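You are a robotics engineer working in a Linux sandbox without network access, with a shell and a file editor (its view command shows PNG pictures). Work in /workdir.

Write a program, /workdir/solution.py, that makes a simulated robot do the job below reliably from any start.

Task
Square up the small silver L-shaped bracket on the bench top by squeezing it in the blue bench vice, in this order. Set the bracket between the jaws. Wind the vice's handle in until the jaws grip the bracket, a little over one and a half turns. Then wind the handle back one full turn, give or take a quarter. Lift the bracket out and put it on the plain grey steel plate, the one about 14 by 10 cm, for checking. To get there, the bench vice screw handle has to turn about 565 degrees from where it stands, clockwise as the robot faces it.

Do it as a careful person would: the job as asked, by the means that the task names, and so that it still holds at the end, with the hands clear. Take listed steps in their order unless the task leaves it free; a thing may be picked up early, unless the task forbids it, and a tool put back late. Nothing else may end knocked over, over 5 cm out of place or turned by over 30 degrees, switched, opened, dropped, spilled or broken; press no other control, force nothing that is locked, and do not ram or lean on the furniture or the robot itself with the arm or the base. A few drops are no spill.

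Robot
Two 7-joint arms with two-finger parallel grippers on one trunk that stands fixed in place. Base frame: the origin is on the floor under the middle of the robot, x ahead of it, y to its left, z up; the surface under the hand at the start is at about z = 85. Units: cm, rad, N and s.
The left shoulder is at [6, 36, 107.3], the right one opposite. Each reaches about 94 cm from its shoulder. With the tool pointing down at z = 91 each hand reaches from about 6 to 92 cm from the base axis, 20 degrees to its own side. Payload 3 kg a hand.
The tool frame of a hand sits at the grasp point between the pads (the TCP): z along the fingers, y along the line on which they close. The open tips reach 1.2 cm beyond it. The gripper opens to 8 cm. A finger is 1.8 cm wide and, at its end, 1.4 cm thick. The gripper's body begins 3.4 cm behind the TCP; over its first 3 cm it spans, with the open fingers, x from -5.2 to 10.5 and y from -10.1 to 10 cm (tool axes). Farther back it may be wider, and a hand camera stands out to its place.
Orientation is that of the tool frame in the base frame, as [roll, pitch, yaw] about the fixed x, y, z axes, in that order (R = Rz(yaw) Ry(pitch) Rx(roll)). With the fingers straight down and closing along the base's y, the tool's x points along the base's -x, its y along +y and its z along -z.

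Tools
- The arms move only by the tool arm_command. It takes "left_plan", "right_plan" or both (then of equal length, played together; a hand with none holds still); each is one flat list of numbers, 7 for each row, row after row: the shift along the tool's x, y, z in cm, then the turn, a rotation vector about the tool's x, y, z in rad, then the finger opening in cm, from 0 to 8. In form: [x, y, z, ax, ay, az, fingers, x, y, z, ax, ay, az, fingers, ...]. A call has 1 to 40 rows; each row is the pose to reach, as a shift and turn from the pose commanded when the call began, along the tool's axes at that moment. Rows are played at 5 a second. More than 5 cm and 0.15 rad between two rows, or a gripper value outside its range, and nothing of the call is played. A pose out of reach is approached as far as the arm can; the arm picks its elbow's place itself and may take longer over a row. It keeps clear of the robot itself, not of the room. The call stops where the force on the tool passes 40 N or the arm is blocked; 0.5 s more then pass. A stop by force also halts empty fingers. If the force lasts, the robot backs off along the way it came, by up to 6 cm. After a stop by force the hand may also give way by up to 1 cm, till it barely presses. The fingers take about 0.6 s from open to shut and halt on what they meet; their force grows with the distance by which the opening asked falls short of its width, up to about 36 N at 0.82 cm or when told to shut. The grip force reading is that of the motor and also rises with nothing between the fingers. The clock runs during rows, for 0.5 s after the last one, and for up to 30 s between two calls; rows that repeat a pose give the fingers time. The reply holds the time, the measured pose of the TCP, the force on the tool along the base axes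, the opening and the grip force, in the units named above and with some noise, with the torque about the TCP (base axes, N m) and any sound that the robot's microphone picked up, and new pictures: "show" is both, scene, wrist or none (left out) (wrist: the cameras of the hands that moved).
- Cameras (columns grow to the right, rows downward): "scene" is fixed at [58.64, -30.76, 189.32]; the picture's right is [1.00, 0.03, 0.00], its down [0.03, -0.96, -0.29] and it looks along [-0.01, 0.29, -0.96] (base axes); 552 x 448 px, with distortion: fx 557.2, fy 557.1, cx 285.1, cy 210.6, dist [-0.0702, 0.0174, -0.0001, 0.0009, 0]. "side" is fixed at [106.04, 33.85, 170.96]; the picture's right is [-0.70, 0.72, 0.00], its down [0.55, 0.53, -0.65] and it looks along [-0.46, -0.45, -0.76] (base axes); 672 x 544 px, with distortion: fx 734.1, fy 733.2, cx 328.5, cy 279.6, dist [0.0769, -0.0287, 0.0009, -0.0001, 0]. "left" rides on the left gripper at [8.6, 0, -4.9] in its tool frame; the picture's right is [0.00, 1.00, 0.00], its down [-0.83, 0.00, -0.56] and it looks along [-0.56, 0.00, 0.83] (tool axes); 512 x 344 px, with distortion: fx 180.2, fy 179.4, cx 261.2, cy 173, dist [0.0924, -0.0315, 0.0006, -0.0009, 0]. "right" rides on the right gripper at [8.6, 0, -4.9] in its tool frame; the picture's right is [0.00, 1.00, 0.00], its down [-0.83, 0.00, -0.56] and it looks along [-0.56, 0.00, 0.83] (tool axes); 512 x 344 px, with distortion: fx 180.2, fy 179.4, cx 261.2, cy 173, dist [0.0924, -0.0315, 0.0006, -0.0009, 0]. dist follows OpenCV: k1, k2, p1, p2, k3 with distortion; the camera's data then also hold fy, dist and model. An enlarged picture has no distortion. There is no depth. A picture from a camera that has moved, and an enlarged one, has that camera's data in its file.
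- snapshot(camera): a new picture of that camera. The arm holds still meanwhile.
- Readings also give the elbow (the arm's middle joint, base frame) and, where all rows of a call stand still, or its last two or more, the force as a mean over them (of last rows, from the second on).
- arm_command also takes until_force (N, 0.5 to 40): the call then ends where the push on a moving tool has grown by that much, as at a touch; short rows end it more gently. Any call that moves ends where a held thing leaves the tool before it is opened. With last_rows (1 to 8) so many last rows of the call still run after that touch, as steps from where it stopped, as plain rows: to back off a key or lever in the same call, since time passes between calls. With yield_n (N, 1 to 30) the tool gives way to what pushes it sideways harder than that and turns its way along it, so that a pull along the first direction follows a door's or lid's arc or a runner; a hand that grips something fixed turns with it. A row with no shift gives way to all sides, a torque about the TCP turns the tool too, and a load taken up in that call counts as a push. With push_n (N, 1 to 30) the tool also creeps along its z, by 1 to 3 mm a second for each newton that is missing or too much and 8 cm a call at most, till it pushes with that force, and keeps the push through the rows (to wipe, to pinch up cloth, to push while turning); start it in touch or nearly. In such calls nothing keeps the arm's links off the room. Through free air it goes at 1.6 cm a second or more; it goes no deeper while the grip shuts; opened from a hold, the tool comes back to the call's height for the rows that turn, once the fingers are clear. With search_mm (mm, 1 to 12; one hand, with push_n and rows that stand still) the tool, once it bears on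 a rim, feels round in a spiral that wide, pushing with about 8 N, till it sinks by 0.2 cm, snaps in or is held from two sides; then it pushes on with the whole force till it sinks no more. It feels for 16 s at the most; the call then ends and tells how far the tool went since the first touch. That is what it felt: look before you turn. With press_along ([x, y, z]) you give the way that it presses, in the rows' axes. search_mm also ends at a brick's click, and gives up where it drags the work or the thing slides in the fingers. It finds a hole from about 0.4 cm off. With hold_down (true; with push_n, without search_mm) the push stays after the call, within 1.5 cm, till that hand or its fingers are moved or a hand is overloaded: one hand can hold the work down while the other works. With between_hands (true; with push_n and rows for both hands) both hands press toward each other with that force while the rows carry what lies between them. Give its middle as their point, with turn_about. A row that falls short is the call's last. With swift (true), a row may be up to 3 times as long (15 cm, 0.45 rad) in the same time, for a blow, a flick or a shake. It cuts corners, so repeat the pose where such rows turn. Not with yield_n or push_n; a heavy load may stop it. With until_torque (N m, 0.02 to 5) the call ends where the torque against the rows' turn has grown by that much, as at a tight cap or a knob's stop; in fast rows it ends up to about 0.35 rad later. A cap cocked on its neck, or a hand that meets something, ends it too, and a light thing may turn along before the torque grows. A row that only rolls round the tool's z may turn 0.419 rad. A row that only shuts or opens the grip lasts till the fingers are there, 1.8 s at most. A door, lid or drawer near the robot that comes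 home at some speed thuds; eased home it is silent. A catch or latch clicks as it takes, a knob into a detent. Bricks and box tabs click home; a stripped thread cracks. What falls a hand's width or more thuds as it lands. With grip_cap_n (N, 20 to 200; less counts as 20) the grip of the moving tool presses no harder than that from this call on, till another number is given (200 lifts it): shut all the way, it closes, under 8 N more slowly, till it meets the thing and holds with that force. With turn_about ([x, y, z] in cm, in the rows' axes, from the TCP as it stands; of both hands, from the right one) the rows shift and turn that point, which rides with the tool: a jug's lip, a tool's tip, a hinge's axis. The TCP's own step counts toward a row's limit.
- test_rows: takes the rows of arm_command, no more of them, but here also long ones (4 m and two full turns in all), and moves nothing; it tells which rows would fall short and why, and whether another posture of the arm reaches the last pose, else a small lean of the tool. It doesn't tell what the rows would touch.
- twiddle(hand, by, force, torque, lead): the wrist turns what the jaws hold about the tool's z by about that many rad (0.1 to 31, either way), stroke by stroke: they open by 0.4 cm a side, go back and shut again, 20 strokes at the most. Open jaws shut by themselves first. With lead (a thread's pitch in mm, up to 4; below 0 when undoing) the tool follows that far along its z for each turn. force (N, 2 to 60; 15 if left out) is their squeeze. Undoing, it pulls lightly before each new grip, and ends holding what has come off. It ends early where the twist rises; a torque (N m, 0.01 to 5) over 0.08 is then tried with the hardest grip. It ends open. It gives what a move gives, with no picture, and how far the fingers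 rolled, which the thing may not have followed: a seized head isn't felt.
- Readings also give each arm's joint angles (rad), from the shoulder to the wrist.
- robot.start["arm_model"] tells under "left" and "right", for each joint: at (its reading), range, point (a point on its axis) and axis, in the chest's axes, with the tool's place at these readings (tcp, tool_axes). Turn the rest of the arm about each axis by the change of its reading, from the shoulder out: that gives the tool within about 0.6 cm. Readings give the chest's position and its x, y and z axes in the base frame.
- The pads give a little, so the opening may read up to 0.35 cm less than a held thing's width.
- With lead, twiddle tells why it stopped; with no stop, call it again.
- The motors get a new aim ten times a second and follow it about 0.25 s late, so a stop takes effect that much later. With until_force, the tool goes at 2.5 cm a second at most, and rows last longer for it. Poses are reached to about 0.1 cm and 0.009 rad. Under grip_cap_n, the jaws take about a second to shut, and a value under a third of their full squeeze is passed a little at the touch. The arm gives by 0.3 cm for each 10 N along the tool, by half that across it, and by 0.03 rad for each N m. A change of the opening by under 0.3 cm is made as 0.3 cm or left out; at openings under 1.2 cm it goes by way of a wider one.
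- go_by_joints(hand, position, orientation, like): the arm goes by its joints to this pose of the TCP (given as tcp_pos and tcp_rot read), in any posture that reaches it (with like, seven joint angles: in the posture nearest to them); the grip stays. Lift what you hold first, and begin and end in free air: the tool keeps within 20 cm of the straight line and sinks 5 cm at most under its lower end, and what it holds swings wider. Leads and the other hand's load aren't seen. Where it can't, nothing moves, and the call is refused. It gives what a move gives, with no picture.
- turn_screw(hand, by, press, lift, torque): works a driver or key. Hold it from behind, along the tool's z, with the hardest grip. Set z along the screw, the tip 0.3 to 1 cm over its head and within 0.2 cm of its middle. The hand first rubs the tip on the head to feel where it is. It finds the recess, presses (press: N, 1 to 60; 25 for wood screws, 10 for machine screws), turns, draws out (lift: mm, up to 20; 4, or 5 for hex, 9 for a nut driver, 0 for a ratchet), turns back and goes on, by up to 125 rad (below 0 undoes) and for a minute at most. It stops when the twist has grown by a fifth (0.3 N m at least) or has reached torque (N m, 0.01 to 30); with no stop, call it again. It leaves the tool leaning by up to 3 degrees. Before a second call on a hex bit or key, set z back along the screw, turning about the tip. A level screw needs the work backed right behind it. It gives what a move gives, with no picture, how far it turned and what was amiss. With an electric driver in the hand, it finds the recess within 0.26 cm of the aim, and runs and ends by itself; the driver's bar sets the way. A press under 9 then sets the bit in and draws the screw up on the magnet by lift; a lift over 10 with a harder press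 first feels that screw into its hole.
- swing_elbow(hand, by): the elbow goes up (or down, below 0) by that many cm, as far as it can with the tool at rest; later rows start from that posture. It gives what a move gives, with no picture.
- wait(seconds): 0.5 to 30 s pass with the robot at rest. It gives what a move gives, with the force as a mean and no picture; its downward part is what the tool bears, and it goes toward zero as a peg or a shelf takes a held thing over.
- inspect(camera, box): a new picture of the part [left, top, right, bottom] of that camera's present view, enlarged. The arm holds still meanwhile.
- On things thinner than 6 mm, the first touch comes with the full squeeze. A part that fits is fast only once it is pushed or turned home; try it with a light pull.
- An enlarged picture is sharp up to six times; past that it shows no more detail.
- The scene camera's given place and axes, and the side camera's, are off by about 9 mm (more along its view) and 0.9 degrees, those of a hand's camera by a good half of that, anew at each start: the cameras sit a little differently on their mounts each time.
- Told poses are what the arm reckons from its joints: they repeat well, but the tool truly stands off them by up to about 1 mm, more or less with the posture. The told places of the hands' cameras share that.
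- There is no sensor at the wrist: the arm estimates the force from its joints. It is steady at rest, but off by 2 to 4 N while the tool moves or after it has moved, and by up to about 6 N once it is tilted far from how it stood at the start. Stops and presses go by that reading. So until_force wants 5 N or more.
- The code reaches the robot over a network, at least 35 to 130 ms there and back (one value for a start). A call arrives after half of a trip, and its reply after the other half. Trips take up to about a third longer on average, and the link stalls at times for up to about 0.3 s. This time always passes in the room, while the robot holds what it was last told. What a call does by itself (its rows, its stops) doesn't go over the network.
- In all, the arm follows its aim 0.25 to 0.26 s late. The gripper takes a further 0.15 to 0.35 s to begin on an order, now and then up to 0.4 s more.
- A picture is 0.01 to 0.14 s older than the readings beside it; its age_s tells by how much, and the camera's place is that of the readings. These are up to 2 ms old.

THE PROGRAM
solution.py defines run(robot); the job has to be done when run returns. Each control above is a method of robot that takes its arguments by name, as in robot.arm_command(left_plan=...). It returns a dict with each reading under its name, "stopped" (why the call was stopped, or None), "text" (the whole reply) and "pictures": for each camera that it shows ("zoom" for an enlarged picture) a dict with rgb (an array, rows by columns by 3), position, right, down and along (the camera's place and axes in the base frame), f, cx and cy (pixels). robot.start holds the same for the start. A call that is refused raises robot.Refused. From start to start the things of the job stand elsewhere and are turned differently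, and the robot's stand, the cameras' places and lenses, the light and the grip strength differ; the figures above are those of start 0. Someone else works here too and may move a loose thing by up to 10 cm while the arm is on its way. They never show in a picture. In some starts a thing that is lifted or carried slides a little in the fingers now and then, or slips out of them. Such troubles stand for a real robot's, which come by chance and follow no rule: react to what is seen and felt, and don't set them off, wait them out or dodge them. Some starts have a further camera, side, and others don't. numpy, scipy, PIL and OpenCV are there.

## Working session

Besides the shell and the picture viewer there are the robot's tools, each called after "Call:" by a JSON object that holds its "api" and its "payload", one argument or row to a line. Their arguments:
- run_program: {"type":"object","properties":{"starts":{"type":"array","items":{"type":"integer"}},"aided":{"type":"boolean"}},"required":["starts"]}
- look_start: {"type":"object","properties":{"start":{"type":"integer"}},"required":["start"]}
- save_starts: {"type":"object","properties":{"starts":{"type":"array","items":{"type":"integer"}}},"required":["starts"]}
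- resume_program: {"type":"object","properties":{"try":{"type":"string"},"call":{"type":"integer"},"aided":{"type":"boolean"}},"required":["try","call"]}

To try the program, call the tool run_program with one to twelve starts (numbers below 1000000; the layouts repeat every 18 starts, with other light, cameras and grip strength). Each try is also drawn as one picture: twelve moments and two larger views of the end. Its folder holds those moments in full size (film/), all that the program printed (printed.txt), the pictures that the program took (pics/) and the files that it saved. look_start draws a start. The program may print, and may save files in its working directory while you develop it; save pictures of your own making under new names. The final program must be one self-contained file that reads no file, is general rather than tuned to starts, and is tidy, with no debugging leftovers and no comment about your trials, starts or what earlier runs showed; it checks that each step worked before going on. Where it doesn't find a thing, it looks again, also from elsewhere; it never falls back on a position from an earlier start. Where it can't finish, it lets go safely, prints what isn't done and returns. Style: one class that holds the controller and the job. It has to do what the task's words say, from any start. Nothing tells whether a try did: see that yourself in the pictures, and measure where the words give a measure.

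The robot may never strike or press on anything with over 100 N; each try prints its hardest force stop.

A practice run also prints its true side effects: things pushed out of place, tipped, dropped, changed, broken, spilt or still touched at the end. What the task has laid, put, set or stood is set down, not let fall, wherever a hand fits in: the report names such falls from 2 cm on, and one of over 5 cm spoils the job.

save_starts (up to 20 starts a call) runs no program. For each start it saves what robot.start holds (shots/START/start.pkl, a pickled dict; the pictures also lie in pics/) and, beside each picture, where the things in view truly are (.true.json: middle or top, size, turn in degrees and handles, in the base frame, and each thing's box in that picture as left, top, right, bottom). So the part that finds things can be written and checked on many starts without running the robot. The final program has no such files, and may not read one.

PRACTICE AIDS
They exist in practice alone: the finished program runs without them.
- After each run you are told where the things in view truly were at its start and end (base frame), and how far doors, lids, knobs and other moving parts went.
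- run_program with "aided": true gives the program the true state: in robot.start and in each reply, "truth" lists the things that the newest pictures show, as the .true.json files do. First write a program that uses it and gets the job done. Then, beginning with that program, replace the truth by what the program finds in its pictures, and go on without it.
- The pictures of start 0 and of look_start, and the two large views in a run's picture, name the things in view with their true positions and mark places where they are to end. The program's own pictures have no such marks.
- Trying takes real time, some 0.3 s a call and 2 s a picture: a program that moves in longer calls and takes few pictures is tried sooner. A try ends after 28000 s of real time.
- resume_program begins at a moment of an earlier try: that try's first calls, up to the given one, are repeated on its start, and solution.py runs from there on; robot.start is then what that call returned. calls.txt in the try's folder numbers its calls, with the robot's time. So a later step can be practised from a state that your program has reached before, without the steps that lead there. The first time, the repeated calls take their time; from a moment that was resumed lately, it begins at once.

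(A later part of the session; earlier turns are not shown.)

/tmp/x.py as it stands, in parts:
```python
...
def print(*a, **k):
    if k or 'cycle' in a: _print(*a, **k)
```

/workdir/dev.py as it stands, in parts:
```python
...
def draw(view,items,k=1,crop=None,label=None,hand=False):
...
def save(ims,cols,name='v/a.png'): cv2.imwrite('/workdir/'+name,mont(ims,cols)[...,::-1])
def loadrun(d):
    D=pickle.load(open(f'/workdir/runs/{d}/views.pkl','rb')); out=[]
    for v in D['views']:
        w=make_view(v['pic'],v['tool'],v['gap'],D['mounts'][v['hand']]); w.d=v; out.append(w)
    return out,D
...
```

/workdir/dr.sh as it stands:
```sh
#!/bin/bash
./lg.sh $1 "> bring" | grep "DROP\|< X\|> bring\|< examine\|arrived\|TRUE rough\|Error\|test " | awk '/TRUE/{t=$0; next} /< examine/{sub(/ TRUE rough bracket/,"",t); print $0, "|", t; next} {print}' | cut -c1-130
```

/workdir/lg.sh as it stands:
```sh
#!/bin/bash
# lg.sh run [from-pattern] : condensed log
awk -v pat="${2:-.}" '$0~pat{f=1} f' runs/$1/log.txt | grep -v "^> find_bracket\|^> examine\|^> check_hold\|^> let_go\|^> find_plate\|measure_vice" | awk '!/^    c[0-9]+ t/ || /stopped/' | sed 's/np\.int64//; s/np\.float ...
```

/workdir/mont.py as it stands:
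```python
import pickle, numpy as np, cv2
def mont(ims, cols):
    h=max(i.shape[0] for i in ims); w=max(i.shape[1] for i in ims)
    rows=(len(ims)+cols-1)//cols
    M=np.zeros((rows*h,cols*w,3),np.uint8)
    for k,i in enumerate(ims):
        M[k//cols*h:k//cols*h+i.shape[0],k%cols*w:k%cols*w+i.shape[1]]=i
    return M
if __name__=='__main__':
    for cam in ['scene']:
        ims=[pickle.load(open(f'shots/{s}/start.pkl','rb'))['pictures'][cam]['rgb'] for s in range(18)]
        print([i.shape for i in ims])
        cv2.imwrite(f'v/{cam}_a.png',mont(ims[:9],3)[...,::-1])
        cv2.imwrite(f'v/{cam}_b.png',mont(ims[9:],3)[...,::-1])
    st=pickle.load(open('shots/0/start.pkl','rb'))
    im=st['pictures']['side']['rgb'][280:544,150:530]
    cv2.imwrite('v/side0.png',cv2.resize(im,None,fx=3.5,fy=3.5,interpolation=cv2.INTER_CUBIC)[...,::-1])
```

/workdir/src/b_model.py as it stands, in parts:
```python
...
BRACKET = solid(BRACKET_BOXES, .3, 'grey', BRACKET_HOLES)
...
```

```bash
cd /workdir; ./dr.sh 017_start2; echo; ./dr.sh 017_start3
```

```text
> bring vice
< examine (T, '[ 84.97 -11.09 86.97] [ 0. 0. -0.1]', '') cpu1 | 
 DROP at [-2.05 -7.72 16.68]
< X put it slipped out of the fingers
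< examine (T, '[ 80.24 -10.55 86.92] [ 0. 0. 47.7]', '') cpu0 |  ([80.3, -10.5, 87.0], 138.0, 0)
< examine (T, '[ 80.24 -10.55 86.92] [ 0. 0. 47.7]', '') cpu4 |  ([80.3, -10.5, 87.0], 138.0, 0)
< examine (T, '[79.54 9.83 97.32] [0. 0. 1.6]', '') cpu0 |  ([79.6, 10.0, 97.3], 92.0, 0)
< arrived True cpu0
> bring plate
< examine (T, '[79.58 9.87 97.23] [0. 0. 1.7]', '') cpu0 |  ([79.6, 10.0, 97.3], 92.0, 0)
 DROP at [-4.28 -0.12 16.26]
< X put it slipped out of the fingers
< examine (T, '[79.94 9.32 97.18] [0. 0. 0.9]', '') cpu0 |  ([80.0, 9.5, 97.3], 90.0, 0)
< examine (T, '[79.94 9.32 97.18] [0. 0. 0.9]', '') cpu5 |  ([80.0, 9.5, 97.3], 90.0, 0)
< examine (T, '[ 84.05 -26.06 88.13] [ 0. 0. -0.6]', '') cpu21 |  ([84.1, -26.0, 88.2], 89.0, 0)
< arrived True cpu0
> bring vice
< examine (T, '[ 84.03 -26.07 88.11] [ 0. 0. -0.6]', '') cpu21 |  ([84.1, -26.0, 88.2], 89.0, 0)
 DROP at [-4.05 -0.13 16.41]
< X put it slipped out of the fingers
< examine (T, '[ 81.66 -24.94 88.12] [ 0. 0. 32.1]', '') cpu20 |  ([81.7, -24.9, 88.2], 122.0, 0)
< examine (T, '[ 81.66 -24.94 88.12] [ 0. 0. 32.1]', '') cpu24 |  ([81.7, -24.9, 88.2], 122.0, 0)
< X put it slipped out of the fingers
< examine (T, '[ 81.48 -25.06 88.1 ] [ 0. 0. 32.1]', '') cpu20 |  ([81.5, -25.0, 88.2], 122.0, 0)
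< X put it slipped out of the fingers
< examine (T, '[ 80. -25.92 88.15] [ 0. 0. 53.4]', '') cpu4 |  ([80.1, -25.9, 88.2], 144.0, 0)
< X put it slipped out of the fingers
< examine (T, '[ 79.81 -26.12 88.09] [ 0. 0. 52.2]', '') cpu0 |  ([79.9, -26.1, 88.2], 142.0, 0)
< X put it slipped out of the fingers
< examine (T, '[ 77.4 -11.5 86.98] [0. 0. 2.1]', '') cpu1 |  ([77.4, -11.4, 87.0], 92.0, 0)
< examine (T, '[ 77.4 -11.5 86.98] [0. 0. 2.1]', '') cpu4 |  ([77.4, -11.4, 87.0], 92.0, 0)
< examine (T, '[79.65 9.74 97.26] [ 0. 0. -0.]', '') cpu0 |  ([79.7, 9.9, 97.3], 90.0, 0)
< arrived True cpu0
> bring plate
< examine (T, '[79.64 9.77 97.27] [ 0. 0. -0.1]', '') cpu0 |  ([79.7, 9.9, 97.3], 90.0, 0)
 DROP at [-3.81 -2.01 16.51]
< X put it slipped out of the fingers
< examine (T, '[79.8 9.4 97.33] [ 0. 0. -0.4]', '') cpu0 |  ([79.8, 9.5, 97.3], 89.0, 0)
< examine (T, '[79.8 9.4 97.33] [ 0. 0. -0.4]', '') cpu4 |  ([79.8, 9.5, 97.3], 89.0, 0)
< examine (T, '[ 84.01 -26.09 88.16] [ 0. 0. -1.1]', '') cpu21 |  ([84.1, -26.0, 88.2], 89.0, 0)
< arrived True cpu0
> bring vice
< examine (T, '[ 84.01 -26.08 88.07] [ 0. 0. -1.]', '') cpu19 |  ([84.1, -26.0, 88.2], 89.0, 0)
 DROP at [-4.1 -0.1 16.43]
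< X put it slipped out of the fingers
< examine (T, '[ 83.76 -25.88 88.17] [0. 0. 0.6]', '') cpu20 |  ([83.8, -25.8, 88.2], 91.0, 0)
< X put it slipped out of the fingers
< examine (T, '[77.19 -6.86 86.99] [ 0. 0. 175.3]', 'OVER') cpu0 |  ([77.2, -6.8, 87.0], 85.0, 90)
< examine (T, '[77.19 -6.86 86.99] [ 0. 0. 175.3]', 'OVER') cpu10 |  ([77.2, -6.8, 87.0], 85.0, 90)
< X put it slipped out of the fingers
< examine (T, '[57.25 -4.95 86.89] [ 0. 0. -47.2]', 'OVER') cpu0 |  ([57.3, -4.9, 87.0], -137.0, 90)
< X check_hold the bracket is not where it was
< X put the bracket is not where it was
< examine (T, '[58.82 -8.62 86.9 ] [ 0. 0. 28.3]', '') cpu0 |  ([58.7, -8.7, 87.0], 118.0, 0)
< examine (T, '[79.67 9.67 97.16] [0. 0. 0.]', '') cpu0 |  ([79.7, 9.8, 97.3], 90.0, 0)
< arrived True cpu0
> bring plate
< examine (T, '[79.64 9.65 97.36] [ 0. 0. -0.1]', '') cpu0 |  ([79.7, 9.8, 97.3], 90.0, 0)
 DROP at [-3.9 -0.16 16.42]
< X put it slipped out of the fingers
< examine (T, '[79.89 9.12 97.27] [ 0. 0. -0.8]', '') cpu1 |  ([79.9, 9.3, 97.3], 89.0, 0)
< examine (T, '[79.89 9.12 97.27] [ 0. 0. -0.8]', '') cpu5 |  ([79.9, 9.3, 97.3], 89.0, 0)
< X put it slipped out of the fingers
< examine (T, '[ 76.14 -18.99 87.66] [ 15.2 -0.5 175.5]', 'OVER') cpu17 |  ([76.2, -18.9, 87.7], 86.0, 90)
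< examine (T, '[ 76.14 -18.99 87.66] [ 15.2 -0.5 175.5]', 'OVER') cpu43 |  ([76.2, -18.9, 87.7], 86.0, 90)
< examine (T, '[ 70.83 -17.94 86.96] [0. 0. 0.8]', '') cpu3 |  ([70.9, -17.9, 87.0], 91.0, 0)
< arrived False cpu0
< examine (T, '[ 84.03 -26.07 88.2 ] [ 0. 0. -0.]', '') cpu4 |  ([84.1, -26.0, 88.2], 90.0, 0)
< arrived True cpu0

> bring vice
< examine (T, '[ 85.08 -11.02 86.95] [0. 0. 0.3]', '') cpu0 | 
 DROP at [-2.06 -7.74 16.32]
< X put it slipped out of the fingers
< examine (T, '[ 82.88 -11.25 87.05] [ 0. 0. 22.3]', '') cpu3 |  ([82.8, -11.2, 87.0], 112.0, 0)
< examine (T, '[79.81 9.81 97.23] [0. 0. 0.3]', '') cpu1 |  ([79.7, 9.9, 97.3], 90.0, 0)
< arrived True cpu0
> bring plate
< examine (T, '[79.84 9.79 97.16] [0. 0. 0.3]', '') cpu0 |  ([79.7, 9.9, 97.3], 90.0, 0)
 DROP at [-3.88 -0.1 16.24]
< X put it slipped out of the fingers
< examine (T, '[79.99 9.86 97.23] [0. 0. 0.2]', '') cpu0 |  ([79.9, 10.0, 97.3], 90.0, 0)
< examine (T, '[79.99 9.86 97.23] [0. 0. 0.2]', '') cpu4 |  ([79.9, 10.0, 97.3], 90.0, 0)
< examine (T, '[ 84.11 -25.94 88.13] [0. 0. 0.3]', '') cpu22 |  ([84.0, -25.9, 88.2], 90.0, 0)
< arrived True cpu0
> bring vice
< examine (T, '[ 84.11 -25.95 88.12] [0. 0. 0.4]', '') cpu0 |  ([84.0, -25.9, 88.2], 90.0, 0)
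 DROP at [-4.01 -0.11 16.46]
< X put it slipped out of the fingers
< examine (T, '[79.97 9.73 97.3 ] [ 0. 0. -0.4]', '') cpu1 |  ([80.0, 9.9, 97.3], 90.0, 0)
< examine (T, '[79.97 9.73 97.3 ] [ 0. 0. -0.4]', '') cpu5 |  ([80.0, 9.9, 97.3], 90.0, 0)
< examine (T, '[79.63 9.92 97.41] [0. 0. 0.2]', '') cpu0 |  ([79.7, 9.9, 97.3], 90.0, 0)
< arrived True cpu0
> bring plate
< examine (T, '[79.69 9.91 97.27] [ 0. 0. -0.1]', '') cpu0 |  ([79.7, 9.9, 97.3], 90.0, 0)
 DROP at [-3.63 -2.13 16.28]
< X put it slipped out of the fingers
< X let_go the arm met something
< X bring the arm met something
 raise RuntimeError('it slipped out of the fingers')
RuntimeError: it slipped out of the fingers
 raise RuntimeError('the arm met something')
RuntimeError: the arm met something
```

```bash
cd /workdir; grep -n "DROP" runs/017_start2/log.txt; awk '/DROP at \[-4.05/{f=1} f' runs/017_start2/log.txt | grep -v "polish\|^> find_br\|^> exam" | sed 's/np\.int64//; s/np\.float64//g; s/; the comm.*//; s/  */ /g' | cut -c1-200 | grep -A7 "^< choose\|DROP" | grep -v "^--" | head -90
```

```text
53:    DROP at [-2.05 -7.72 16.68]
125:    DROP at [-4.28 -0.12 16.26]
202:    DROP at [-4.05 -0.13 16.41]
383:    DROP at [-3.81 -2.01 16.51]
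459:    DROP at [-4.1  -0.1  16.43]
612:    DROP at [-3.9  -0.16 16.42]
 DROP at [-4.05 -0.13 16.41]
 c172 t254 r n30 [82.45, -26.11, 100.22] F [0.2, 0.5, 1.0] gap 1.01 [ 0. 0.5 0.1 1.7 -0.3 0.4 -2.8] FAKE the held thing left the tool
< X put it slipped out of the fingers
> let_go
 c174 t258 r n3 [82.45, -26.07, 100.22] F [0.5, 0.7, 1.1] gap 7.99 [ 0. 0.5 0.1 1.7 -0.3 0.4 -2.8] 
 c175 t259 r n3 [82.45, -26.07, 100.22] F [0.6, 0.8, 1.2] gap 7.99 [ 0. 0.5 0.1 1.7 -0.3 0.4 -2.8] 
 c177 t262 r n9 [73.03, -26.49, 98.74] F [-0.6, 0.5, -0.3] gap 7.99 [ 0.1 0.3 0. 2.1 -0.4 0.3 -2.6] 
 TRUE rough bracket ([81.7, -24.9, 88.2], 122.0, 0)
< choose ('right', (41), '[79.71 9.86 97.33] [ 0. 0. -0.1]', True) cpu0
 c189 t297 r n14 [80.41, -25.73, 93.48] F [-0.8, -0.8, 1.1] gap 7.99 [-0.4 0.7 0.6 1.7 -0.3 0.4 -3.4] 
 c192 t300 r n12g [80.38, -25.84, 89.02] F [-0.6, -0.4, 0.2] gap 7.99 [-0.4 0.8 0.6 1.7 -0.4 0.3 -3.4] 
 c194 t302 r n3 [80.41, -25.8, 89.05] F [-0.1, -0.4, -0.1] gap 6.0 [-0.4 0.8 0.6 1.7 -0.4 0.3 -3.4] 
 TRUE rough bracket ([81.8, -24.9, 88.2], 122.0, 0)
< pick ('[0.88 0.07 1.59] [179.7 -30. 0.6]', 6.0) cpu1
> put vice
< choose ('right', (0), '[79.71 9.86 97.33] [ 0. 0. -0.1]', True) cpu0
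 c197 t304 r n30 [80.39, -25.89, 96.28] F [0.0, 0.5, -0.3] gap 1.01 [-0.5 0.7 0.7 1.7 -0.4 0.4 -3.4] stopped in row 5 (right hand): the held thing left the tool
< X put it slipped out of the fingers
> let_go
 c199 t308 r n3 [80.39, -25.85, 96.31] F [0.2, 0.4, -0.1] gap 7.99 [-0.5 0.7 0.7 1.7 -0.4 0.4 -3.4] 
 c200 t309 r n3 [80.39, -25.85, 96.31] F [0.3, 0.3, -0.2] gap 7.99 [-0.5 0.7 0.7 1.7 -0.4 0.4 -3.4] 
 c202 t312 r n14 [70.75, -25.61, 98.75] F [-1.6, -0.5, -1.7] gap 7.99 [-0.2 0.3 0.3 2.1 -0.6 0.3 -2.4] 
 TRUE rough bracket ([81.5, -25.0, 88.2], 122.0, 0)
< choose ('right', (41), '[79.71 9.86 97.33] [ 0. 0. -0.1]', True) cpu0
 c208 t338 r n14 [80.21, -25.83, 93.46] F [0.5, -1.1, 0.6] gap 7.99 [-0.5 0.8 0.7 1.7 -0.5 0.4 -3.4] 
 c211 t341 r n12g [80.27, -25.97, 89.01] F [-0.3, 0.2, 0.9] gap 7.99 [-0.5 0.8 0.7 1.7 -0.5 0.3 -3.4] 
 c213 t344 r n3 [80.26, -25.96, 88.99] F [-0.1, 0.6, 0.6] gap 6.0 [-0.5 0.8 0.7 1.7 -0.5 0.3 -3.4] 
 TRUE rough bracket ([81.6, -25.0, 88.2], 122.0, 0)
< pick ('[0.83 0.03 1.57] [179.9 -30. 0.1]', 6.0) cpu1
> put vice
< choose ('right', (0), '[79.71 9.86 97.33] [ 0. 0. -0.1]', True) cpu0
 c216 t346 r n30 [80.22, -25.95, 98.52] F [0.5, 0.7, 0.6] gap 3.98 [-0.6 0.7 0.8 1.7 -0.4 0.5 -3.4] stopped in row 6 (right hand): the held thing left the tool
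< X put it slipped out of the fingers
> let_go
 c218 t349 r n3 [80.24, -25.98, 98.51] F [0.4, 0.0, 0.5] gap 7.99 [-0.6 0.7 0.8 1.7 -0.4 0.5 -3.4] 
 c219 t350 r n3 [80.24, -25.98, 98.51] F [0.5, -0.1, 0.5] gap 7.99 [-0.6 0.7 0.8 1.7 -0.4 0.5 -3.4] 
 c221 t354 r n14 [70.53, -25.72, 98.81] F [-0.1, 0.4, 1.4] gap 7.99 [-0.2 0.3 0.4 2.1 -0.7 0.3 -2.4] 
 TRUE rough bracket ([80.1, -25.9, 88.2], 144.0, 0)
< choose ('right', (40), '[79.71 9.86 97.33] [ 0. 0. -0.1]', True) cpu0
 c227 t365 r n22 [78.99, -26.94, 95.14] F [-2.0, -0.4, 0.3] gap 7.99 [-0.3 0.6 0.4 1.7 0.3 0.5 -1.2] 
 c229 t366 r n5 [79.13, -27.18, 93.48] F [0.1, -0.7, 0.0] gap 7.99 [-0.3 0.6 0.4 1.7 0.3 0.5 -1.1] 
 c232 t370 r n12g [79.18, -26.94, 89.08] F [0.1, -0.1, 1.3] gap 7.99 [-0.3 0.7 0.4 1.7 0.3 0.5 -1.2] 
 c234 t372 r n3 [79.19, -26.94, 89.09] F [-0.2, -0.1, 1.2] gap 6.0 [-0.3 0.7 0.4 1.7 0.3 0.5 -1.2] 
 TRUE rough bracket ([80.0, -25.8, 88.2], 143.0, 0)
< pick ('[-0.94 0.02 1.38] [ 178.9 -30. -177.9]', 6.0) cpu1
> put vice
< choose ('right', (0), '[79.71 9.86 97.33] [ 0. 0. -0.1]', True) cpu0
 c237 t374 r n31 [79.24, -26.94, 96.37] F [-0.5, 0.6, 0.0] gap 0.0 [-0.3 0.6 0.4 1.7 0.3 0.6 -1.1] stopped in row 5 (right hand): the held thing left the tool
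< X put it slipped out of the fingers
> let_go
 c239 t378 r n3 [79.24, -26.96, 96.35] F [-0.8, 0.4, 0.1] gap 7.99 [-0.3 0.6 0.4 1.7 0.3 0.6 -1.1] 
 c240 t379 r n3 [79.24, -26.96, 96.34] F [-0.9, 0.5, 0.1] gap 7.99 [-0.3 0.6 0.4 1.7 0.3 0.6 -1.1] 
 c242 t384 r n22 [69.61, -26.19, 98.69] F [-1.8, 0.6, -0.4] gap 7.99 [-0.3 0.3 0.4 2.2 -0.6 0.3 -2.3] 
 c244 t386 r n5 [69.19, -26.19, 98.71] F [-1.6, 1.0, -0.4] gap 7.99 [-0.3 0.2 0.4 2.2 -0.7 0.3 -2.4] 
< choose ('right', (40), '[79.71 9.86 97.33] [ 0. 0. -0.1]', True) cpu0
 c250 t394 r n22 [78.76, -27.24, 95.11] F [-0.4, 0.4, 0.8] gap 7.99 [-0.3 0.6 0.5 1.7 0.2 0.5 -1.2] 
 c252 t396 r n5 [78.86, -27.31, 93.47] F [-0.6, 0.2, 0.5] gap 7.99 [-0.3 0.6 0.5 1.7 0.3 0.5 -1.1] 
 c255 t399 r n12g [79.04, -27.09, 89.09] F [-0.4, -0.2, 0.1] gap 7.99 [-0.3 0.7 0.5 1.7 0.3 0.5 -1.1] 
 c257 t402 r n3 [79.05, -27.09, 89.1] F [0.0, 0.1, 0.2] gap 6.0 [-0.3 0.7 0.5 1.7 0.3 0.5 -1.1] 
 TRUE rough bracket ([79.8, -26.0, 88.2], 142.0, 0)
< pick ('[-0.88 0.07 1.38] [-180. -30. 179.9]', 6.0) cpu1
> put vice
< choose ('right', (0), '[79.71 9.86 97.33] [ 0. 0. -0.1]', True) cpu0
 c260 t406 r n31 [78.54, -7.98, 101.69] F [-0.4, 0.3, 1.1] gap 1.01 [ 0.2 0.6 0.1 1.6 -0.1 0.5 -0. ] stopped in row 18 (right hand): the held thing left the tool
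< X put it slipped out of the fingers
> let_go
 c262 t410 r n3 [78.57, -8.06, 101.67] F [-0.4, 0.1, 1.1] gap 7.99 [ 0.2 0.6 0.1 1.6 -0.1 0.5 -0. ] 
 c263 t411 r n3 [78.57, -8.06, 101.67] F [-0.4, 0.0, 1.3] gap 7.99 [ 0.2 0.6 0.1 1.6 -0.1 0.5 -0. ] 
 c265 t416 r n20 [71.56, -9.7, 98.54] F [-1.1, -0.1, -0.1] gap 7.99 [-0. 0.4 0.4 1.9 -0.6 0.4 -1.7] 
 c267 t418 r n10 [69.24, -10.38, 97.53] F [-1.0, 0.0, -0.6] gap 7.99 [-0.1 0.4 0.5 2. -0.8 0.4 -2.3] 
< choose ('right', (41), '[79.71 9.86 97.33] [ 0. 0. -0.1]', True) cpu0
 c279 t432 r n8 [75.88, -11.61, 92.33] F [-1.4, -0.3, -1.0] gap 7.99 [-0. 0.6 0.4 1.7 -0.9 0.4 -2.2] 
 c282 t435 r n12g [75.84, -11.53, 87.73] F [-0.8, 0.9, 0.8] gap 7.99 [ 0. 0.7 0.3 1.7 -1. 0.3 -2.1] 
 c284 t438 r n3 [75.84, -11.51, 87.75] F [-1.7, 1.3, 0.2] gap 6.0 [ 0. 0.7 0.3 1.7 -1. 0.3 -2.1] 
< pick ('[0.94 0.04 1.46] [-180. -30. -0.1]', 6.0) cpu1
> put vice
< choose ('right', (0), '[79.71 9.86 97.33] [ 0. 0. -0.1]', True) cpu0
 c287 t444 r n24 [78.14, 9.9, 100.5] F [-1.9, 1.5, -1.1] gap 6.0 [ 0.4 1. 0.4 1. -0.8 0.9 -2.2] 
> check_hold
 TRUE rough bracket ([79.7, 10.0, 99.8], 90.0, 0)
< check_hold [0.94 0.04 1.46] [-180. -30. -0.1] cpu0
< measure_vice [82.09 9.9 84.99] [ 0. 0. -0.2] cpu0
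< choose ('right', (0), '[79.59 9.76 97.24] [ 0. 0. -0.2]', True) cpu0
 c289 t445 r n3 [78.02, 9.82, 100.39] F [-1.5, 1.4, -0.6] gap 6.0 [ 0.4 1. 0.4 1. -0.8 0.9 -2.2] 
 c291 t449 r n14g [78.04, 9.83, 98.06] F [-0.7, 1.9, -0.9] gap 6.0 [ 0.4 1. 0.4 1. -0.8 0.9 -2.2] stopped in row 13 (right hand): the force on the tool changed by as much as was asked
 c292 t450 r n3 [78.04, 9.83, 98.06] F [-1.2, 1.8, -0.9] gap 7.99 [ 0.4 1. 0.4 1. -0.8 0.9 -2.2] 
 c294 t452 r n6 [78.09, 9.8, 103.01] F [-1.6, 0.7, 0.3] gap 7.99 [ 0.4 0.9 0.4 1. -0.8 1. -2.2] 
 c296 t455 r n11 [69.76, 4.94, 107.74] F [-1.0, -0.1, 0.3] gap 7.99 [ 0.1 0.5 0.6 1.6 -0.7 0.7 -2.5] 
 TRUE rough bracket ([79.7, 9.9, 97.3], 90.0, 0)
 c299 t457 r n8 [74.86, 7.98, 106.76] F [0.0, -0.1, 0.6] gap 7.99 [ 0.2 0.7 0.6 1.3 -0.7 0.8 -2.6] 
```

```bash
cd /workdir; grep -v "polish\|^> find_br\|^> exam" runs/017_start3/log.txt | sed 's/np\.int64//; s/np\.float64//g; s/  */ /g' | cut -c1-230 | grep -B14 -A10 "DROP at \[-3.63"
```

```text
 c212 t286 l n8 [74.75, 10.58, 106.84] F [-0.3, 1.0, 0.7] gap 8.0 [ 0. 0.4 0.4 1.8 -0.5 0.6 -2.6] 
< examine (np.True_, '[79.69 9.91 97.27] [ 0. 0. -0.1]', '') cpu0
> pick plate
< choose ('right', (41), '[ 84.06 -26.02 88.07] [0. 0. 0.1]', True) cpu0
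 c215 t290 l n16 [53.85, 36.88, 115.91] F [-0.1, -1.3, 0.1] gap 8.0 [-0.3 -0.3 0.2 2.1 0.1 1.3 -3.3] 
 c216 t295 joints [53.95, 36.98, 115.9] [-0.1 -0.3 0.1 2.1 0. 1.3 -0. ] None
 c218 t300 r n21 [70.35, -5.14, 107.96] F [-1.1, -0.1, 0.7] gap 8.0 [ 0.3 0.4 0.2 1.7 -0.3 0.8 -1.5] 
 c220 t304 r n13 [78.22, 9.93, 102.58] F [0.5, 0.4, 1.0] gap 8.0 [ 0.5 0.9 0.2 0.9 -0.6 0.9 -2.3] 
 c223 t307 r n12g [78.24, 9.8, 98.1] F [-0.9, -0.1, 2.5] gap 8.0 [ 0.5 0.9 0.2 1. -0.6 0.8 -2.2] 
 c225 t309 r n3 [78.24, 9.81, 98.1] F [-0.8, -0.6, 2.4] gap 6.0 [ 0.5 0.9 0.2 1. -0.6 0.8 -2.2] 
 TRUE rough bracket ([79.7, 9.8, 97.3], 90.0, 0)
< pick ('[0.88 0.05 1.44] [180. -30. 0.]', 6.0) cpu1
> put plate
< choose ('right', (0), '[ 84.06 -26.02 88.07] [0. 0. 0.1]', True) cpu0
 DROP at [-3.63 -2.13 16.28]
 c228 t312 r n6 [78.99, 4.18, 101.24] F [0.6, 1.4, 0.1] gap 8.0 [ 0.4 0.8 0.3 1.2 -0.6 0.8 -2.3] FAKE the held thing left the tool
< X put it slipped out of the fingers
> let_go
 c231 t316 r n38g [78.96, 4.22, 96.85] F [-0.2, 0.4, 2.1] gap 0.0 [ 0.4 0.8 0.2 1.2 -0.6 0.7 -2.2] stopped in row 13 (right hand): the force on the tool changed by as much as was asked; the commanded pose now 
 c232 t318 r n3 [79.46, 2.19, 98.0] F [-0.4, -1.2, -0.6] gap 7.28 [ 0.3 0.8 0.3 1.3 -0.6 0.6 -2.3] stopped in row 1 (right hand): the force on the tool passed its limit at 47 N (the readings are from after the
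< X let_go the arm met something
< X bring the arm met something
Traceback (most recent call last):
 File "solution.py", line 586, in bring
 self.put(place)
```

```bash
cd /workdir; grep -n "left the tool\|DROP\|X check_hold" runs/017_start2/log.txt | sed 's/  */ /g; s/F \[[^]]*\]//; s/\] gap \([0-9.]*\) \[[^]]*\]/] gap \1/' | cut -c1-170; echo; for r in runs/01[0-6]*; do [ -f $r/log.txt ] && grep -H "left the tool" $r/log.txt | grep -v FAKE | sed 's/  */ /g; s/F \[[^]]*\]//; s/gap \([0-9.]*\) \[[^]]*\]/gap \1/; s/runs.//; s/.log.txt//' | cut -c1-130; done; head -30 runs/017_start2/calls.txt | cut -c1-200
```

```text
53: DROP at [-2.05 -7.72 16.68]
54: c56 t76 r n18 [83.51, -11.05, 101.77]  gap 1.01 [ 0.3 0.7 0. 1.4 -0.3 0.6 -2.6] FAKE the held thing left the tool heard: thud
125: DROP at [-4.28 -0.12 16.26]
126: c114 t148 r n5 [78.38, 6.1, 101.39]  gap 7.99 [ 0.5 0.8 0. 1.2 -0.4 0.8 -2.4] FAKE the held thing left the tool
202: DROP at [-4.05 -0.13 16.41]
203: c172 t254 r n30 [82.45, -26.11, 100.22]  gap 1.01 [ 0. 0.5 0.1 1.7 -0.3 0.4 -2.8] FAKE the held thing left the tool
236: c197 t304 r n30 [80.39, -25.89, 96.28]  gap 1.01 [-0.5 0.7 0.7 1.7 -0.4 0.4 -3.4] stopped in row 5 (right hand): the held thing left the tool; the commanded pose is 
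262: c216 t346 r n30 [80.22, -25.95, 98.52]  gap 3.98 [-0.6 0.7 0.8 1.7 -0.4 0.5 -3.4] stopped in row 6 (right hand): the held thing left the tool; the commanded pose is 
289: c237 t374 r n31 [79.24, -26.94, 96.37]  gap 0.0 [-0.3 0.6 0.4 1.7 0.3 0.6 -1.1] stopped in row 5 (right hand): the held thing left the tool; the commanded pose is no
315: c260 t406 r n31 [78.54, -7.98, 101.69]  gap 1.01 [ 0.2 0.6 0.1 1.6 -0.1 0.5 -0. ] stopped in row 18 (right hand): the held thing left the tool; the commanded pose is
383: DROP at [-3.81 -2.01 16.51]
384: c316 t474 r n6 [78.76, 4.14, 101.57]  gap 7.99 [ 0.3 0.8 0.4 1.2 -0.8 0.8 -2.2] FAKE the held thing left the tool
459: DROP at [-4.1 -0.1 16.43]
460: c374 t577 r n30 [82.47, -26.1, 96.22]  gap 3.55 [-0.2 0.7 0.4 1.6 -0.7 0.4 -2.5] FAKE the held thing left the tool
486: c393 t620 r n31 [79.58, -4.58, 101.48]  gap 0.0 [ 0.1 0.7 0.4 1.4 -0.7 0.7 -2.3] stopped in row 20 (right hand): the held thing left the tool; the commanded pose is 
516: c418 t663 r n28 [57.25, -4.73, 93.44]  gap 0.0 [-0.2 0.4 0.8 2. -0.4 0.9 -2.9] stopped in row 25 (right hand): the held thing left the tool; the commanded pose is no
546:< X check_hold the bracket is not where it was
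612: DROP at [-3.9 -0.16 16.42]
613: c497 t778 r n4 [78.28, 7.92, 101.36]  gap 7.99 [ 0.7 0.9 -0.2 1.1 -0.2 0.8 -2.4] FAKE the held thing left the tool
644: c524 t813 r n30 [82.15, -24.73, 101.48]  gap 0.0 [ 0.2 0.5 -0.1 1.7 -0.1 0.4 -2.9] stopped in row 21 (right hand): the held thing left the tool; the commanded pose i

010_start5: c54 t70 r n23 [78.4, -16.02, 96.66]  gap 0.0 stopped in row 5 (right hand): the held thing left the tool; the commande
010_start5: c72 t89 r n23 [76.77, -14.21, 101.38]  gap 0.41 stopped in row 9 (right hand): the held thing left the tool; the comma
011_start12: c268 t396 r n31 [81.01, -12.5, 101.46]  gap 4.63 stopped in row 15 (right hand): the held thing left the tool; the co
011_start12: c298 t455 r n18 [82.49, -24.76, 91.67]  gap 0.0 stopped in row 13 (right hand): the held thing left the tool; the com
014_start13: c44 t162 l n23 [72.07, -10.61, 95.65]  gap 2.73 stopped in row 5 (left hand): the held thing left the tool; the comma
014_start13: c63 t184 l n24 [71.96, -10.74, 94.49]  gap 3.15 stopped in row 4 (left hand): the held thing left the tool; the comma
1 0.1 s test_rows
2 3.1 s arm_command
3 4.1 s go_by_joints
4 4.1 s test_rows
5 5.9 s arm_command
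6 6.0 s snapshot
7 6.1 s test_rows
8 8.8 s arm_command
9 8.9 s snapshot
10 9.0 s test_rows
11 12.2 s arm_command
12 12.2 s snapshot
13 12.3 s test_rows
14 15.3 s arm_command
15 15.4 s snapshot
16 15.5 s test_rows
17 17.5 s arm_command
18 17.5 s snapshot
19 17.6 s test_rows
20 21.2 s arm_command
21 26.2 s go_by_joints
22 26.3 s test_rows
23 28.3 s arm_command
24 28.4 s snapshot
25 28.4 s test_rows
26 31.2 s arm_command
27 31.3 s snapshot
28 31.4 s test_rows
29 34.5 s arm_command
30 34.6 s snapshot
```

View /workdir/runs/017_start3/film.png

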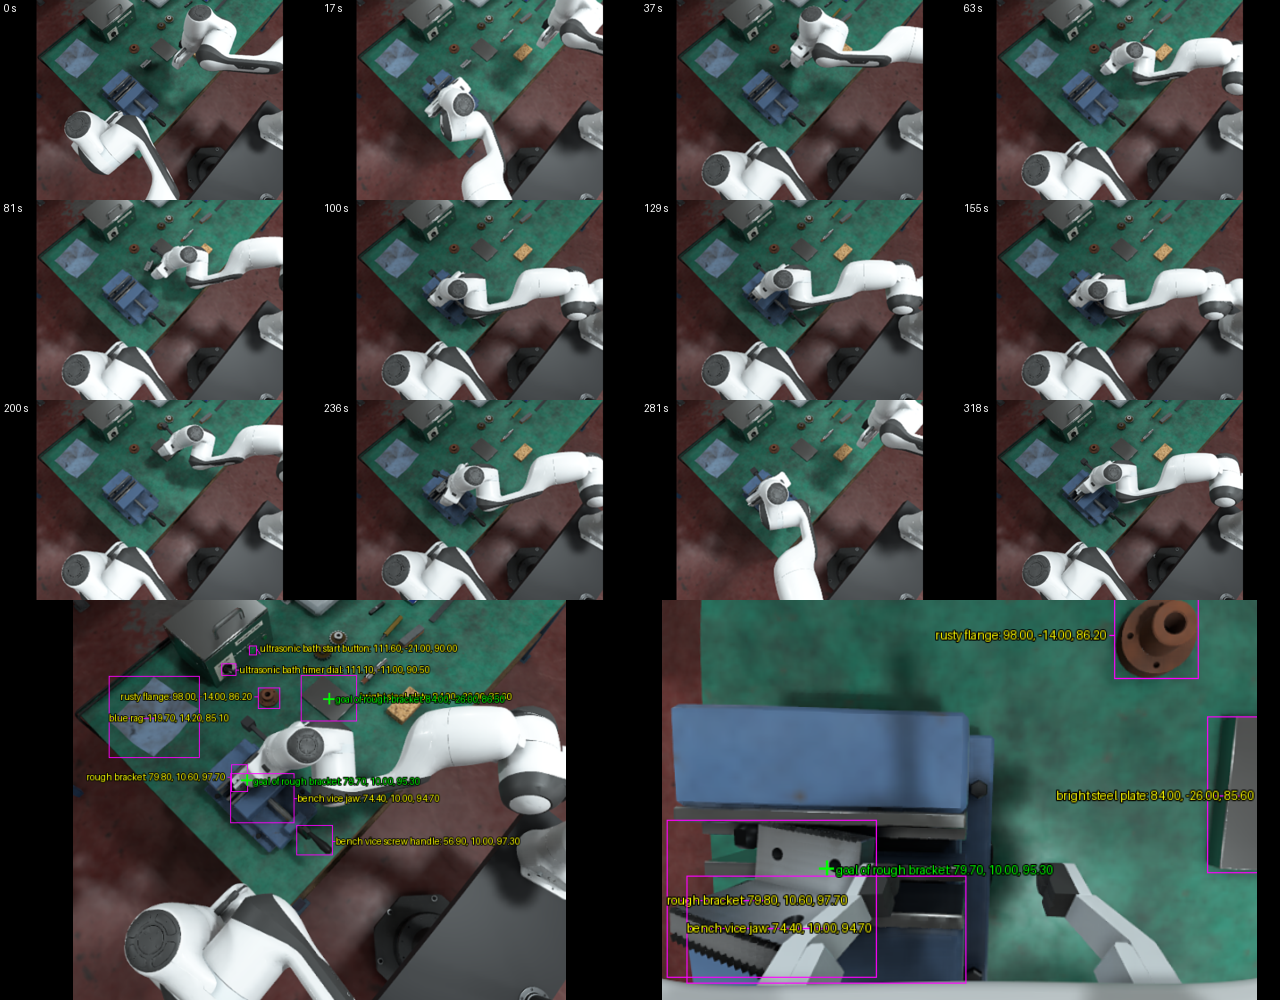

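```bash
cd /workdir; tail -n +643 runs/017_start2/log.txt | grep -v "^> find_br\|^> exam\|polish br 1 \[[0-9]*\] 0.[0-2]" | sed 's/np\.int64//; s/np\.float64//g; s/  */ /g; s/\] gap \([0-9.]*\) \[[^]]*\]/] gap \1/' | cut -c1-150
```

```text
< choose ('right', (0), '[ 83.95 -26.06 88.22] [ 0. 0. -0.2]', True) cpu0
 c524 t813 r n30 [82.15, -24.73, 101.48] F [-0.1, -0.9, -0.7] gap 0.0 stopped in row 21 (right hand): the held thing left the tool; the commanded pose
< X put it slipped out of the fingers
> let_go
 c526 t817 r n3 [82.16, -24.71, 101.47] F [-0.3, -0.9, -0.5] gap 7.99 
 c527 t818 r n3 [82.16, -24.71, 101.47] F [-0.2, -1.0, -0.4] gap 7.99 
 c529 t820 r n9 [72.76, -25.26, 98.72] F [-1.2, -1.0, -0.2] gap 7.99 
 TRUE rough bracket ([76.2, -18.9, 87.7], 86.0, 90)
 c532 t823 r n8 [78.6, -24.41, 97.71] F [-0.9, 1.1, 0.8] gap 7.99 
 polish br 1 [144, 143] 0.12 [ 82.25 -24.67 88.43] [12.2 3. -0.6]
 polish br 9 [144, 143] 0.53 [ 76.14 -19.01 87.69] [ 15. -0.6 175.7]
 polish br 9 [144, 143] 0.54 [ 76.14 -18.99 87.64] [ 15. -0.6 175.7]
 c535 t851 r n10 [65.31, -20.54, 98.14] F [-0.1, 0.1, -0.4] gap 7.99 
 c538 t853 r n8 [71.09, -19.17, 97.11] F [-2.4, -0.7, 0.0] gap 7.99 
 polish br 1 [146, 145] 0.55 [ 76.14 -18.99 87.64] [ 15.1 -0.6 175.5]
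 polish br 9 [146, 145] 0.55 [ 76.14 -18.99 87.65] [ 15.1 -0.5 175.5]
 polish br 9 [146, 145] 0.55 [ 76.14 -18.99 87.66] [ 15.2 -0.5 175.5]
< examine (np.True_, '[ 76.14 -18.99 87.66] [ 15.2 -0.5 175.5]', 'OVER') cpu17
< examine (np.True_, '[ 76.14 -18.99 87.66] [ 15.2 -0.5 175.5]', 'OVER') cpu43
> pick plate
< choose ('right', (60), '[ 70. -18. 87.67] [ 0. -65. 180.]', False) cpu0
 c541 t873 r n9 [77.76, -17.76, 92.83] F [-1.4, 0.5, -1.0] gap 7.99 
 polish br 1 [147] 0.38 [ 76.12 -19.02 87.64] [ 15.2 -0.5 175.6]
 c544 t877 r n12g [77.64, -18.87, 88.44] F [-1.4, 1.5, -0.2] gap 7.99 
 polish br 1 [148] 0.51 [ 76.18 -19. 87.67] [ 15.2 -0.4 175.3]
 c546 t879 r n3 [77.64, -18.86, 88.45] F [-1.0, 1.4, 0.2] gap 6.0 
 polish br 1 [149] 0.49 [ 76.16 -19.01 87.62] [ 15. -0.4 175.4]
< pick ('[-1.66 0.04 -0.41] [-179.8 45. -179.7]', 6.0) cpu1
> put plate
< choose ('right', (0), '[ 70. -18. 87.67] [ 0. -65. 180.]', False) cpu0
 c549 t884 r n17 [71.42, -17.99, 89.13] F [0.2, -1.2, -1.7] gap 6.0 
> check_hold
 TRUE rough bracket ([70.1, -18.0, 90.1], 91.0, 25)
 polish br 1 [150] 0.39 [ 70.05 -18.04 90.07] [ -0.3 -65. -179.7]
 polish br 1 [150] 0.39 [ 70.03 -17.99 90.11] [ -2.1 -65.5 -178.4]
< check_hold [-1.66 0.04 -0.41] [-179.8 45. -179.7] cpu0
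< choose ('right', (0), '[ 70. -18. 87.67] [ 0. -65. 180.]', False) cpu0
 c551 t886 r n3 [71.41, -17.99, 89.14] F [0.1, -1.1, -1.6] gap 6.0 
 c553 t889 r n15g [71.44, -17.94, 86.75] F [0.9, -1.2, -1.4] gap 6.0 stopped in row 13 (right hand): the force on the tool changed by as much as was a
 c554 t890 r n3 [71.42, -17.93, 86.75] F [0.7, -1.0, -1.1] gap 7.99 
 c556 t892 r n6 [71.4, -17.94, 91.75] F [0.6, -3.0, 0.0] gap 7.99 
 c558 t896 r n14 [59.25, -19.91, 98.18] F [-2.4, 0.5, -1.2] gap 7.99 
 TRUE rough bracket ([70.9, -17.9, 87.0], 91.0, 0)
 c561 t898 r n8 [64.95, -18.27, 97.11] F [-1.7, -0.9, 1.1] gap 7.99 
 polish br 1 [152, 151] 0.36 [ 70.5 -17.99 86.71] [ -3.3 -74.4 -175.9]
 polish br 9 [152, 151] 0.61 [ 70.83 -17.94 86.96] [ 0.1 -0.1 0.8]
< examine (np.True_, '[ 70.83 -17.94 86.96] [0. 0. 0.8]', '') cpu3
> find_plate
 polish pl 1 [153] 0.72 [ 83.91 -26.01 85.02] [ 0. 0. -179.8]
< arrived False cpu0
> pick plate
< choose ('right', (43), '[ 83.91 -26.01 88.22] [0. 0. 0.2]', True) cpu0
 c565 t904 r n8 [69.37, -17.98, 92.31] F [-0.1, -0.1, -0.1] gap 7.99 
 polish br 1 [154] 0.64 [ 70.77 -17.92 86.83] [0. 0. 0.8]
 c568 t907 r n12g [69.2, -17.88, 87.71] F [-1.5, -0.8, 0.4] gap 7.99 
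 polish br 1 [155] 0.57 [ 70.79 -17.93 86.92] [0. 0. 1.4]
 c570 t909 r n3 [69.21, -17.86, 87.73] F [-0.6, -0.7, 0.0] gap 6.0 
 TRUE rough bracket ([70.9, -17.8, 87.0], 91.0, 0)
 polish br 1 [156] 0.58 [ 70.75 -17.87 86.87] [ 0.1 -0.2 1. ]
< pick ('[1.09 0.04 1.39] [-180. -22.5 -0.1]', 6.0) cpu1
> put plate
< choose ('right', (0), '[ 83.91 -26.01 88.22] [0. 0. 0.2]', True) cpu0
 c573 t913 r n15 [82.41, -26.04, 91.43] F [-0.8, 0.1, -0.8] gap 6.0 
> check_hold
 TRUE rough bracket ([84.1, -26.0, 90.7], 90.0, 1)
 polish br 1 [157] 0.53 [ 83.99 -26.07 90.66] [-0.6 2.7 0.2]
 polish br 1 [157] 0.54 [ 83.93 -26.09 90.58] [-0.5 1. 0.3]
< check_hold [1.09 0.04 1.39] [-180. -22.5 -0.1] cpu0
> find_plate
 polish pl 1 [158] 0.73 [ 83.92 -26.08 85.02] [ 0. 0. -179.9]
< choose ('right', (0), '[ 83.92 -26.08 88.22] [0. 0. 0.1]', True) cpu0
 c576 t915 r n3 [82.39, -26.0, 91.51] F [-0.6, 0.2, -0.9] gap 6.0 
 c578 t918 r n15g [82.42, -26.07, 88.95] F [0.4, -0.4, -0.4] gap 6.0 stopped in row 14 (right hand): the force on the tool changed by as much as was a
 c579 t920 r n3 [82.42, -26.07, 88.95] F [0.3, -0.3, -0.3] gap 7.99 
 c581 t922 r n6 [82.4, -26.07, 93.97] F [-1.4, -0.7, -0.9] gap 7.99 
 c583 t924 r n9 [73.01, -26.37, 98.66] F [-2.1, 0.0, 0.4] gap 7.99 
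 TRUE rough bracket ([84.1, -26.0, 88.2], 90.0, 0)
 c586 t927 r n8 [78.9, -25.72, 97.77] F [-0.9, 1.3, -1.0] gap 7.99 
 polish br 1 [160, 159] 0.58 [ 84.05 -26.07 88.11] [ 0.5 0.1 -0.1]
 polish br 9 [160, 159] 0.62 [ 84.03 -26.07 88.2 ] [ 0.3 0.6 -0. ]
< examine (np.True_, '[ 84.03 -26.07 88.2 ] [ 0. 0. -0.]', '') cpu4
> find_plate
 polish pl 1 [161] 0.61 [ 83.98 -26.03 85.02] [ 0. 0. -180.]
< arrived True cpu0
```

```bash
cd /workdir; sed -n '486,566p' runs/017_start2/log.txt | grep -v "^> find_br\|^> exam\|polish br 1 \[[0-9]*, \|polish br 9" | sed 's/np\.int64//; s/np\.float64//g; s/  */ /g; s/\] gap \([0-9.]*\) \[[^]]*\]/] gap \1/' | cut -c1-150
```

```text
 c393 t620 r n31 [79.58, -4.58, 101.48] F [-1.4, -0.4, -0.8] gap 0.0 stopped in row 20 (right hand): the held thing left the tool; the commanded pose 
< X put it slipped out of the fingers
> let_go
 c395 t624 r n3 [79.57, -4.58, 101.49] F [-1.2, -0.5, -1.0] gap 7.99 
 c396 t625 r n3 [79.57, -4.58, 101.49] F [-1.2, -0.4, -1.0] gap 7.99 
 c398 t628 r n9 [70.64, -7.83, 97.48] F [-1.4, -0.4, 0.8] gap 7.99 
 TRUE rough bracket ([77.2, -6.8, 87.0], 85.0, 90)
 c401 t630 r n8 [76.24, -5.62, 96.59] F [-2.3, 0.2, 0.4] gap 7.99 
 c404 t642 r n10 [66.73, -9.99, 97.52] F [0.0, 0.3, 1.8] gap 7.99 
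 c407 t645 r n8 [72.21, -7.74, 96.55] F [-1.6, -0.5, 0.6] gap 7.99 
< examine (np.True_, '[77.19 -6.86 86.99] [ 0. 0. 175.3]', 'OVER') cpu0
< examine (np.True_, '[77.19 -6.86 86.99] [ 0. 0. 175.3]', 'OVER') cpu10
> pick vice
< choose ('right', (175), '[58. -6. 87.02] [ 0. 0. -60.]', False) cpu0
 c410 t651 r n24 [78.71, -6.92, 92.34] F [0.2, -1.3, -0.2] gap 7.99 
 polish br 1 [114] 0.60 [77.25 -6.76 87.1 ] [ 0. 0. 175.]
 c413 t655 r n12g [78.75, -6.89, 88.0] F [-0.9, -0.3, 0.0] gap 7.99 
 polish br 1 [115] 0.53 [77.27 -6.67 87.01] [ 0. 0. 175.]
 c415 t657 r n3 [78.74, -6.89, 87.99] F [-0.9, -0.2, -0.1] gap 1.01 
 polish br 1 [116] 0.55 [77.22 -6.77 87.09] [ -0.1 -0.2 174.6]
< pick ('[0.01 1.52 0.9 ] [180. 0. 90.3]', 1.01) cpu1
> put vice
< choose ('right', (0), '[58. -6. 87.02] [ 0. 0. -60.]', False) cpu0
 c418 t663 r n28 [57.25, -4.73, 93.44] F [-0.1, -0.1, 0.8] gap 0.0 stopped in row 25 (right hand): the held thing left the tool; the commanded pose is
< X put it slipped out of the fingers
> let_go
 c420 t667 r n3 [57.22, -4.69, 93.41] F [-0.8, 0.2, 1.7] gap 7.97 
 c421 t668 r n3 [57.22, -4.69, 93.41] F [-0.7, 0.3, 1.8] gap 7.97 
 c423 t671 r n12 [48.02, -10.54, 97.65] F [0.5, -0.1, 1.2] gap 7.97 
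 TRUE rough bracket ([57.3, -4.9, 87.0], -137.0, 90)
 c426 t673 r n8 [53.2, -7.56, 96.48] F [-2.4, -0.5, 0.1] gap 7.97 
< examine (np.True_, '[57.25 -4.95 86.89] [ 0. 0. -47.2]', 'OVER') cpu0
> pick vice
< choose ('left', (58), '[58. -9. 87.67] [ 0. -65. -150.]', False) cpu0
 c429 t679 r n17 [54.05, -36.91, 116.1] F [-0.4, 0.3, -0.8] gap 7.97 
 c430 t684 joints [53.99, -37.06, 116.04] [ 0.2 -0.3 -0.2 2.1 -0.1 1.3 0. ] None
 c432 t689 l n21 [56.22, -3.81, 92.2] F [0.4, 0.1, -0.1] gap 7.99 
 polish br 1 [119] 0.58 [57.38 -4.84 86.9 ] [ 0. 0. -46.9]
 c435 t692 l n12g [56.33, -3.76, 87.78] F [1.0, -0.5, 1.0] gap 7.99 
 polish br 1 [120] 0.50 [57.35 -4.8 87. ] [ 0. 0. -46.9]
 c437 t695 l n3 [56.33, -3.76, 87.79] F [1.0, -0.7, 0.9] gap 6.0 
 TRUE rough bracket ([57.3, -4.8, 87.0], -137.0, 90)
 polish br 1 [121] 0.50 [57.4 -4.79 86.96] [ -0. -0.1 -47.1]
< pick ('[-1.68 0.08 -0.24] [-180. 37.5 -179.9]', 6.0) cpu1
> put vice
< choose ('left', (0), '[58. -9. 87.67] [ 0. -65. -150.]', False) cpu0
 c440 t702 l n31 [59.13, -8.28, 89.05] F [0.4, 1.9, -1.4] gap 6.0 
> check_hold
 TRUE rough bracket ([57.9, -9.0, 90.0], 120.0, 25)
 polish br 1 [122] 0.00 [57.93 -9.38 90.9 ] [ -1.9 -58.3 -150.5]
< X check_hold the bracket is not where it was
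< X put the bracket is not where it was
> let_go
 c444 t706 l n8g [59.1, -8.28, 87.0] F [-0.9, 1.4, -0.5] gap 6.0 
 c445 t708 l n3 [59.11, -8.29, 87.01] F [-1.0, 1.4, 0.9] gap 7.99 
 c447 t710 l n6 [59.14, -8.25, 92.02] F [1.2, 1.2, -1.0] gap 7.99 
 c449 t714 l n21 [49.03, -2.72, 97.52] F [-1.1, 0.7, -1.1] gap 7.99 
 TRUE rough bracket ([58.7, -8.7, 87.0], 118.0, 0)
 c452 t717 l n8 [53.6, -6.57, 96.47] F [0.2, 1.2, 0.1] gap 7.99 
< examine (np.True_, '[58.82 -8.62 86.9 ] [ 0. 0. 28.3]', '') cpu0
> pick vice
< choose ('right', (41), '[79.59 9.76 97.24] [ 0. 0. -0.2]', True) cpu0
 c455 t722 l n21 [54.09, 36.91, 116.09] F [1.9, -0.6, -1.3] gap 7.99 
 c456 t728 joints [54.03, 36.98, 116.03] [ 0. -0.3 -0. 2.1 -0. 1.3 -0. ] None
 c458 t733 r n21 [56.02, -20.57, 102.75] F [-1.6, -0.5, 1.4] gap 7.97 
 c460 t737 r n17 [57.56, -9.35, 92.29] F [-0.7, -0.5, 0.2] gap 7.97 
 polish br 1 [125] 0.68 [58.69 -8.75 86.93] [ 0. 0. 28.1]
 c463 t740 r n12g [57.43, -9.46, 87.72] F [-0.3, -0.7, 0.8] gap 7.97 
```

```bash
cd /workdir; cat > t15.py <<'E'
from dev import *
W,D=loadrun('017_start2')
ims=[]
for n in (121,122,123,147,150,152):
    v=W[n]; f=v.d['fits'][0]
    ims.append(draw(v,[(BRACKET,f[2])],label='%d %.2f'%(n,f[1])))
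save(ims,3)
v=W[122]; print(v.lens, v.d['pic']['position'], v.d['tool'][:3,3])
E
python3 t15.py
```

```text
[[324.8   0.  248.4]
 [  0.  324.8  52.3]
 [  0.    0.    1. ]] [67.64 -3.22 89.41] [59.13 -8.28 89.05]
```

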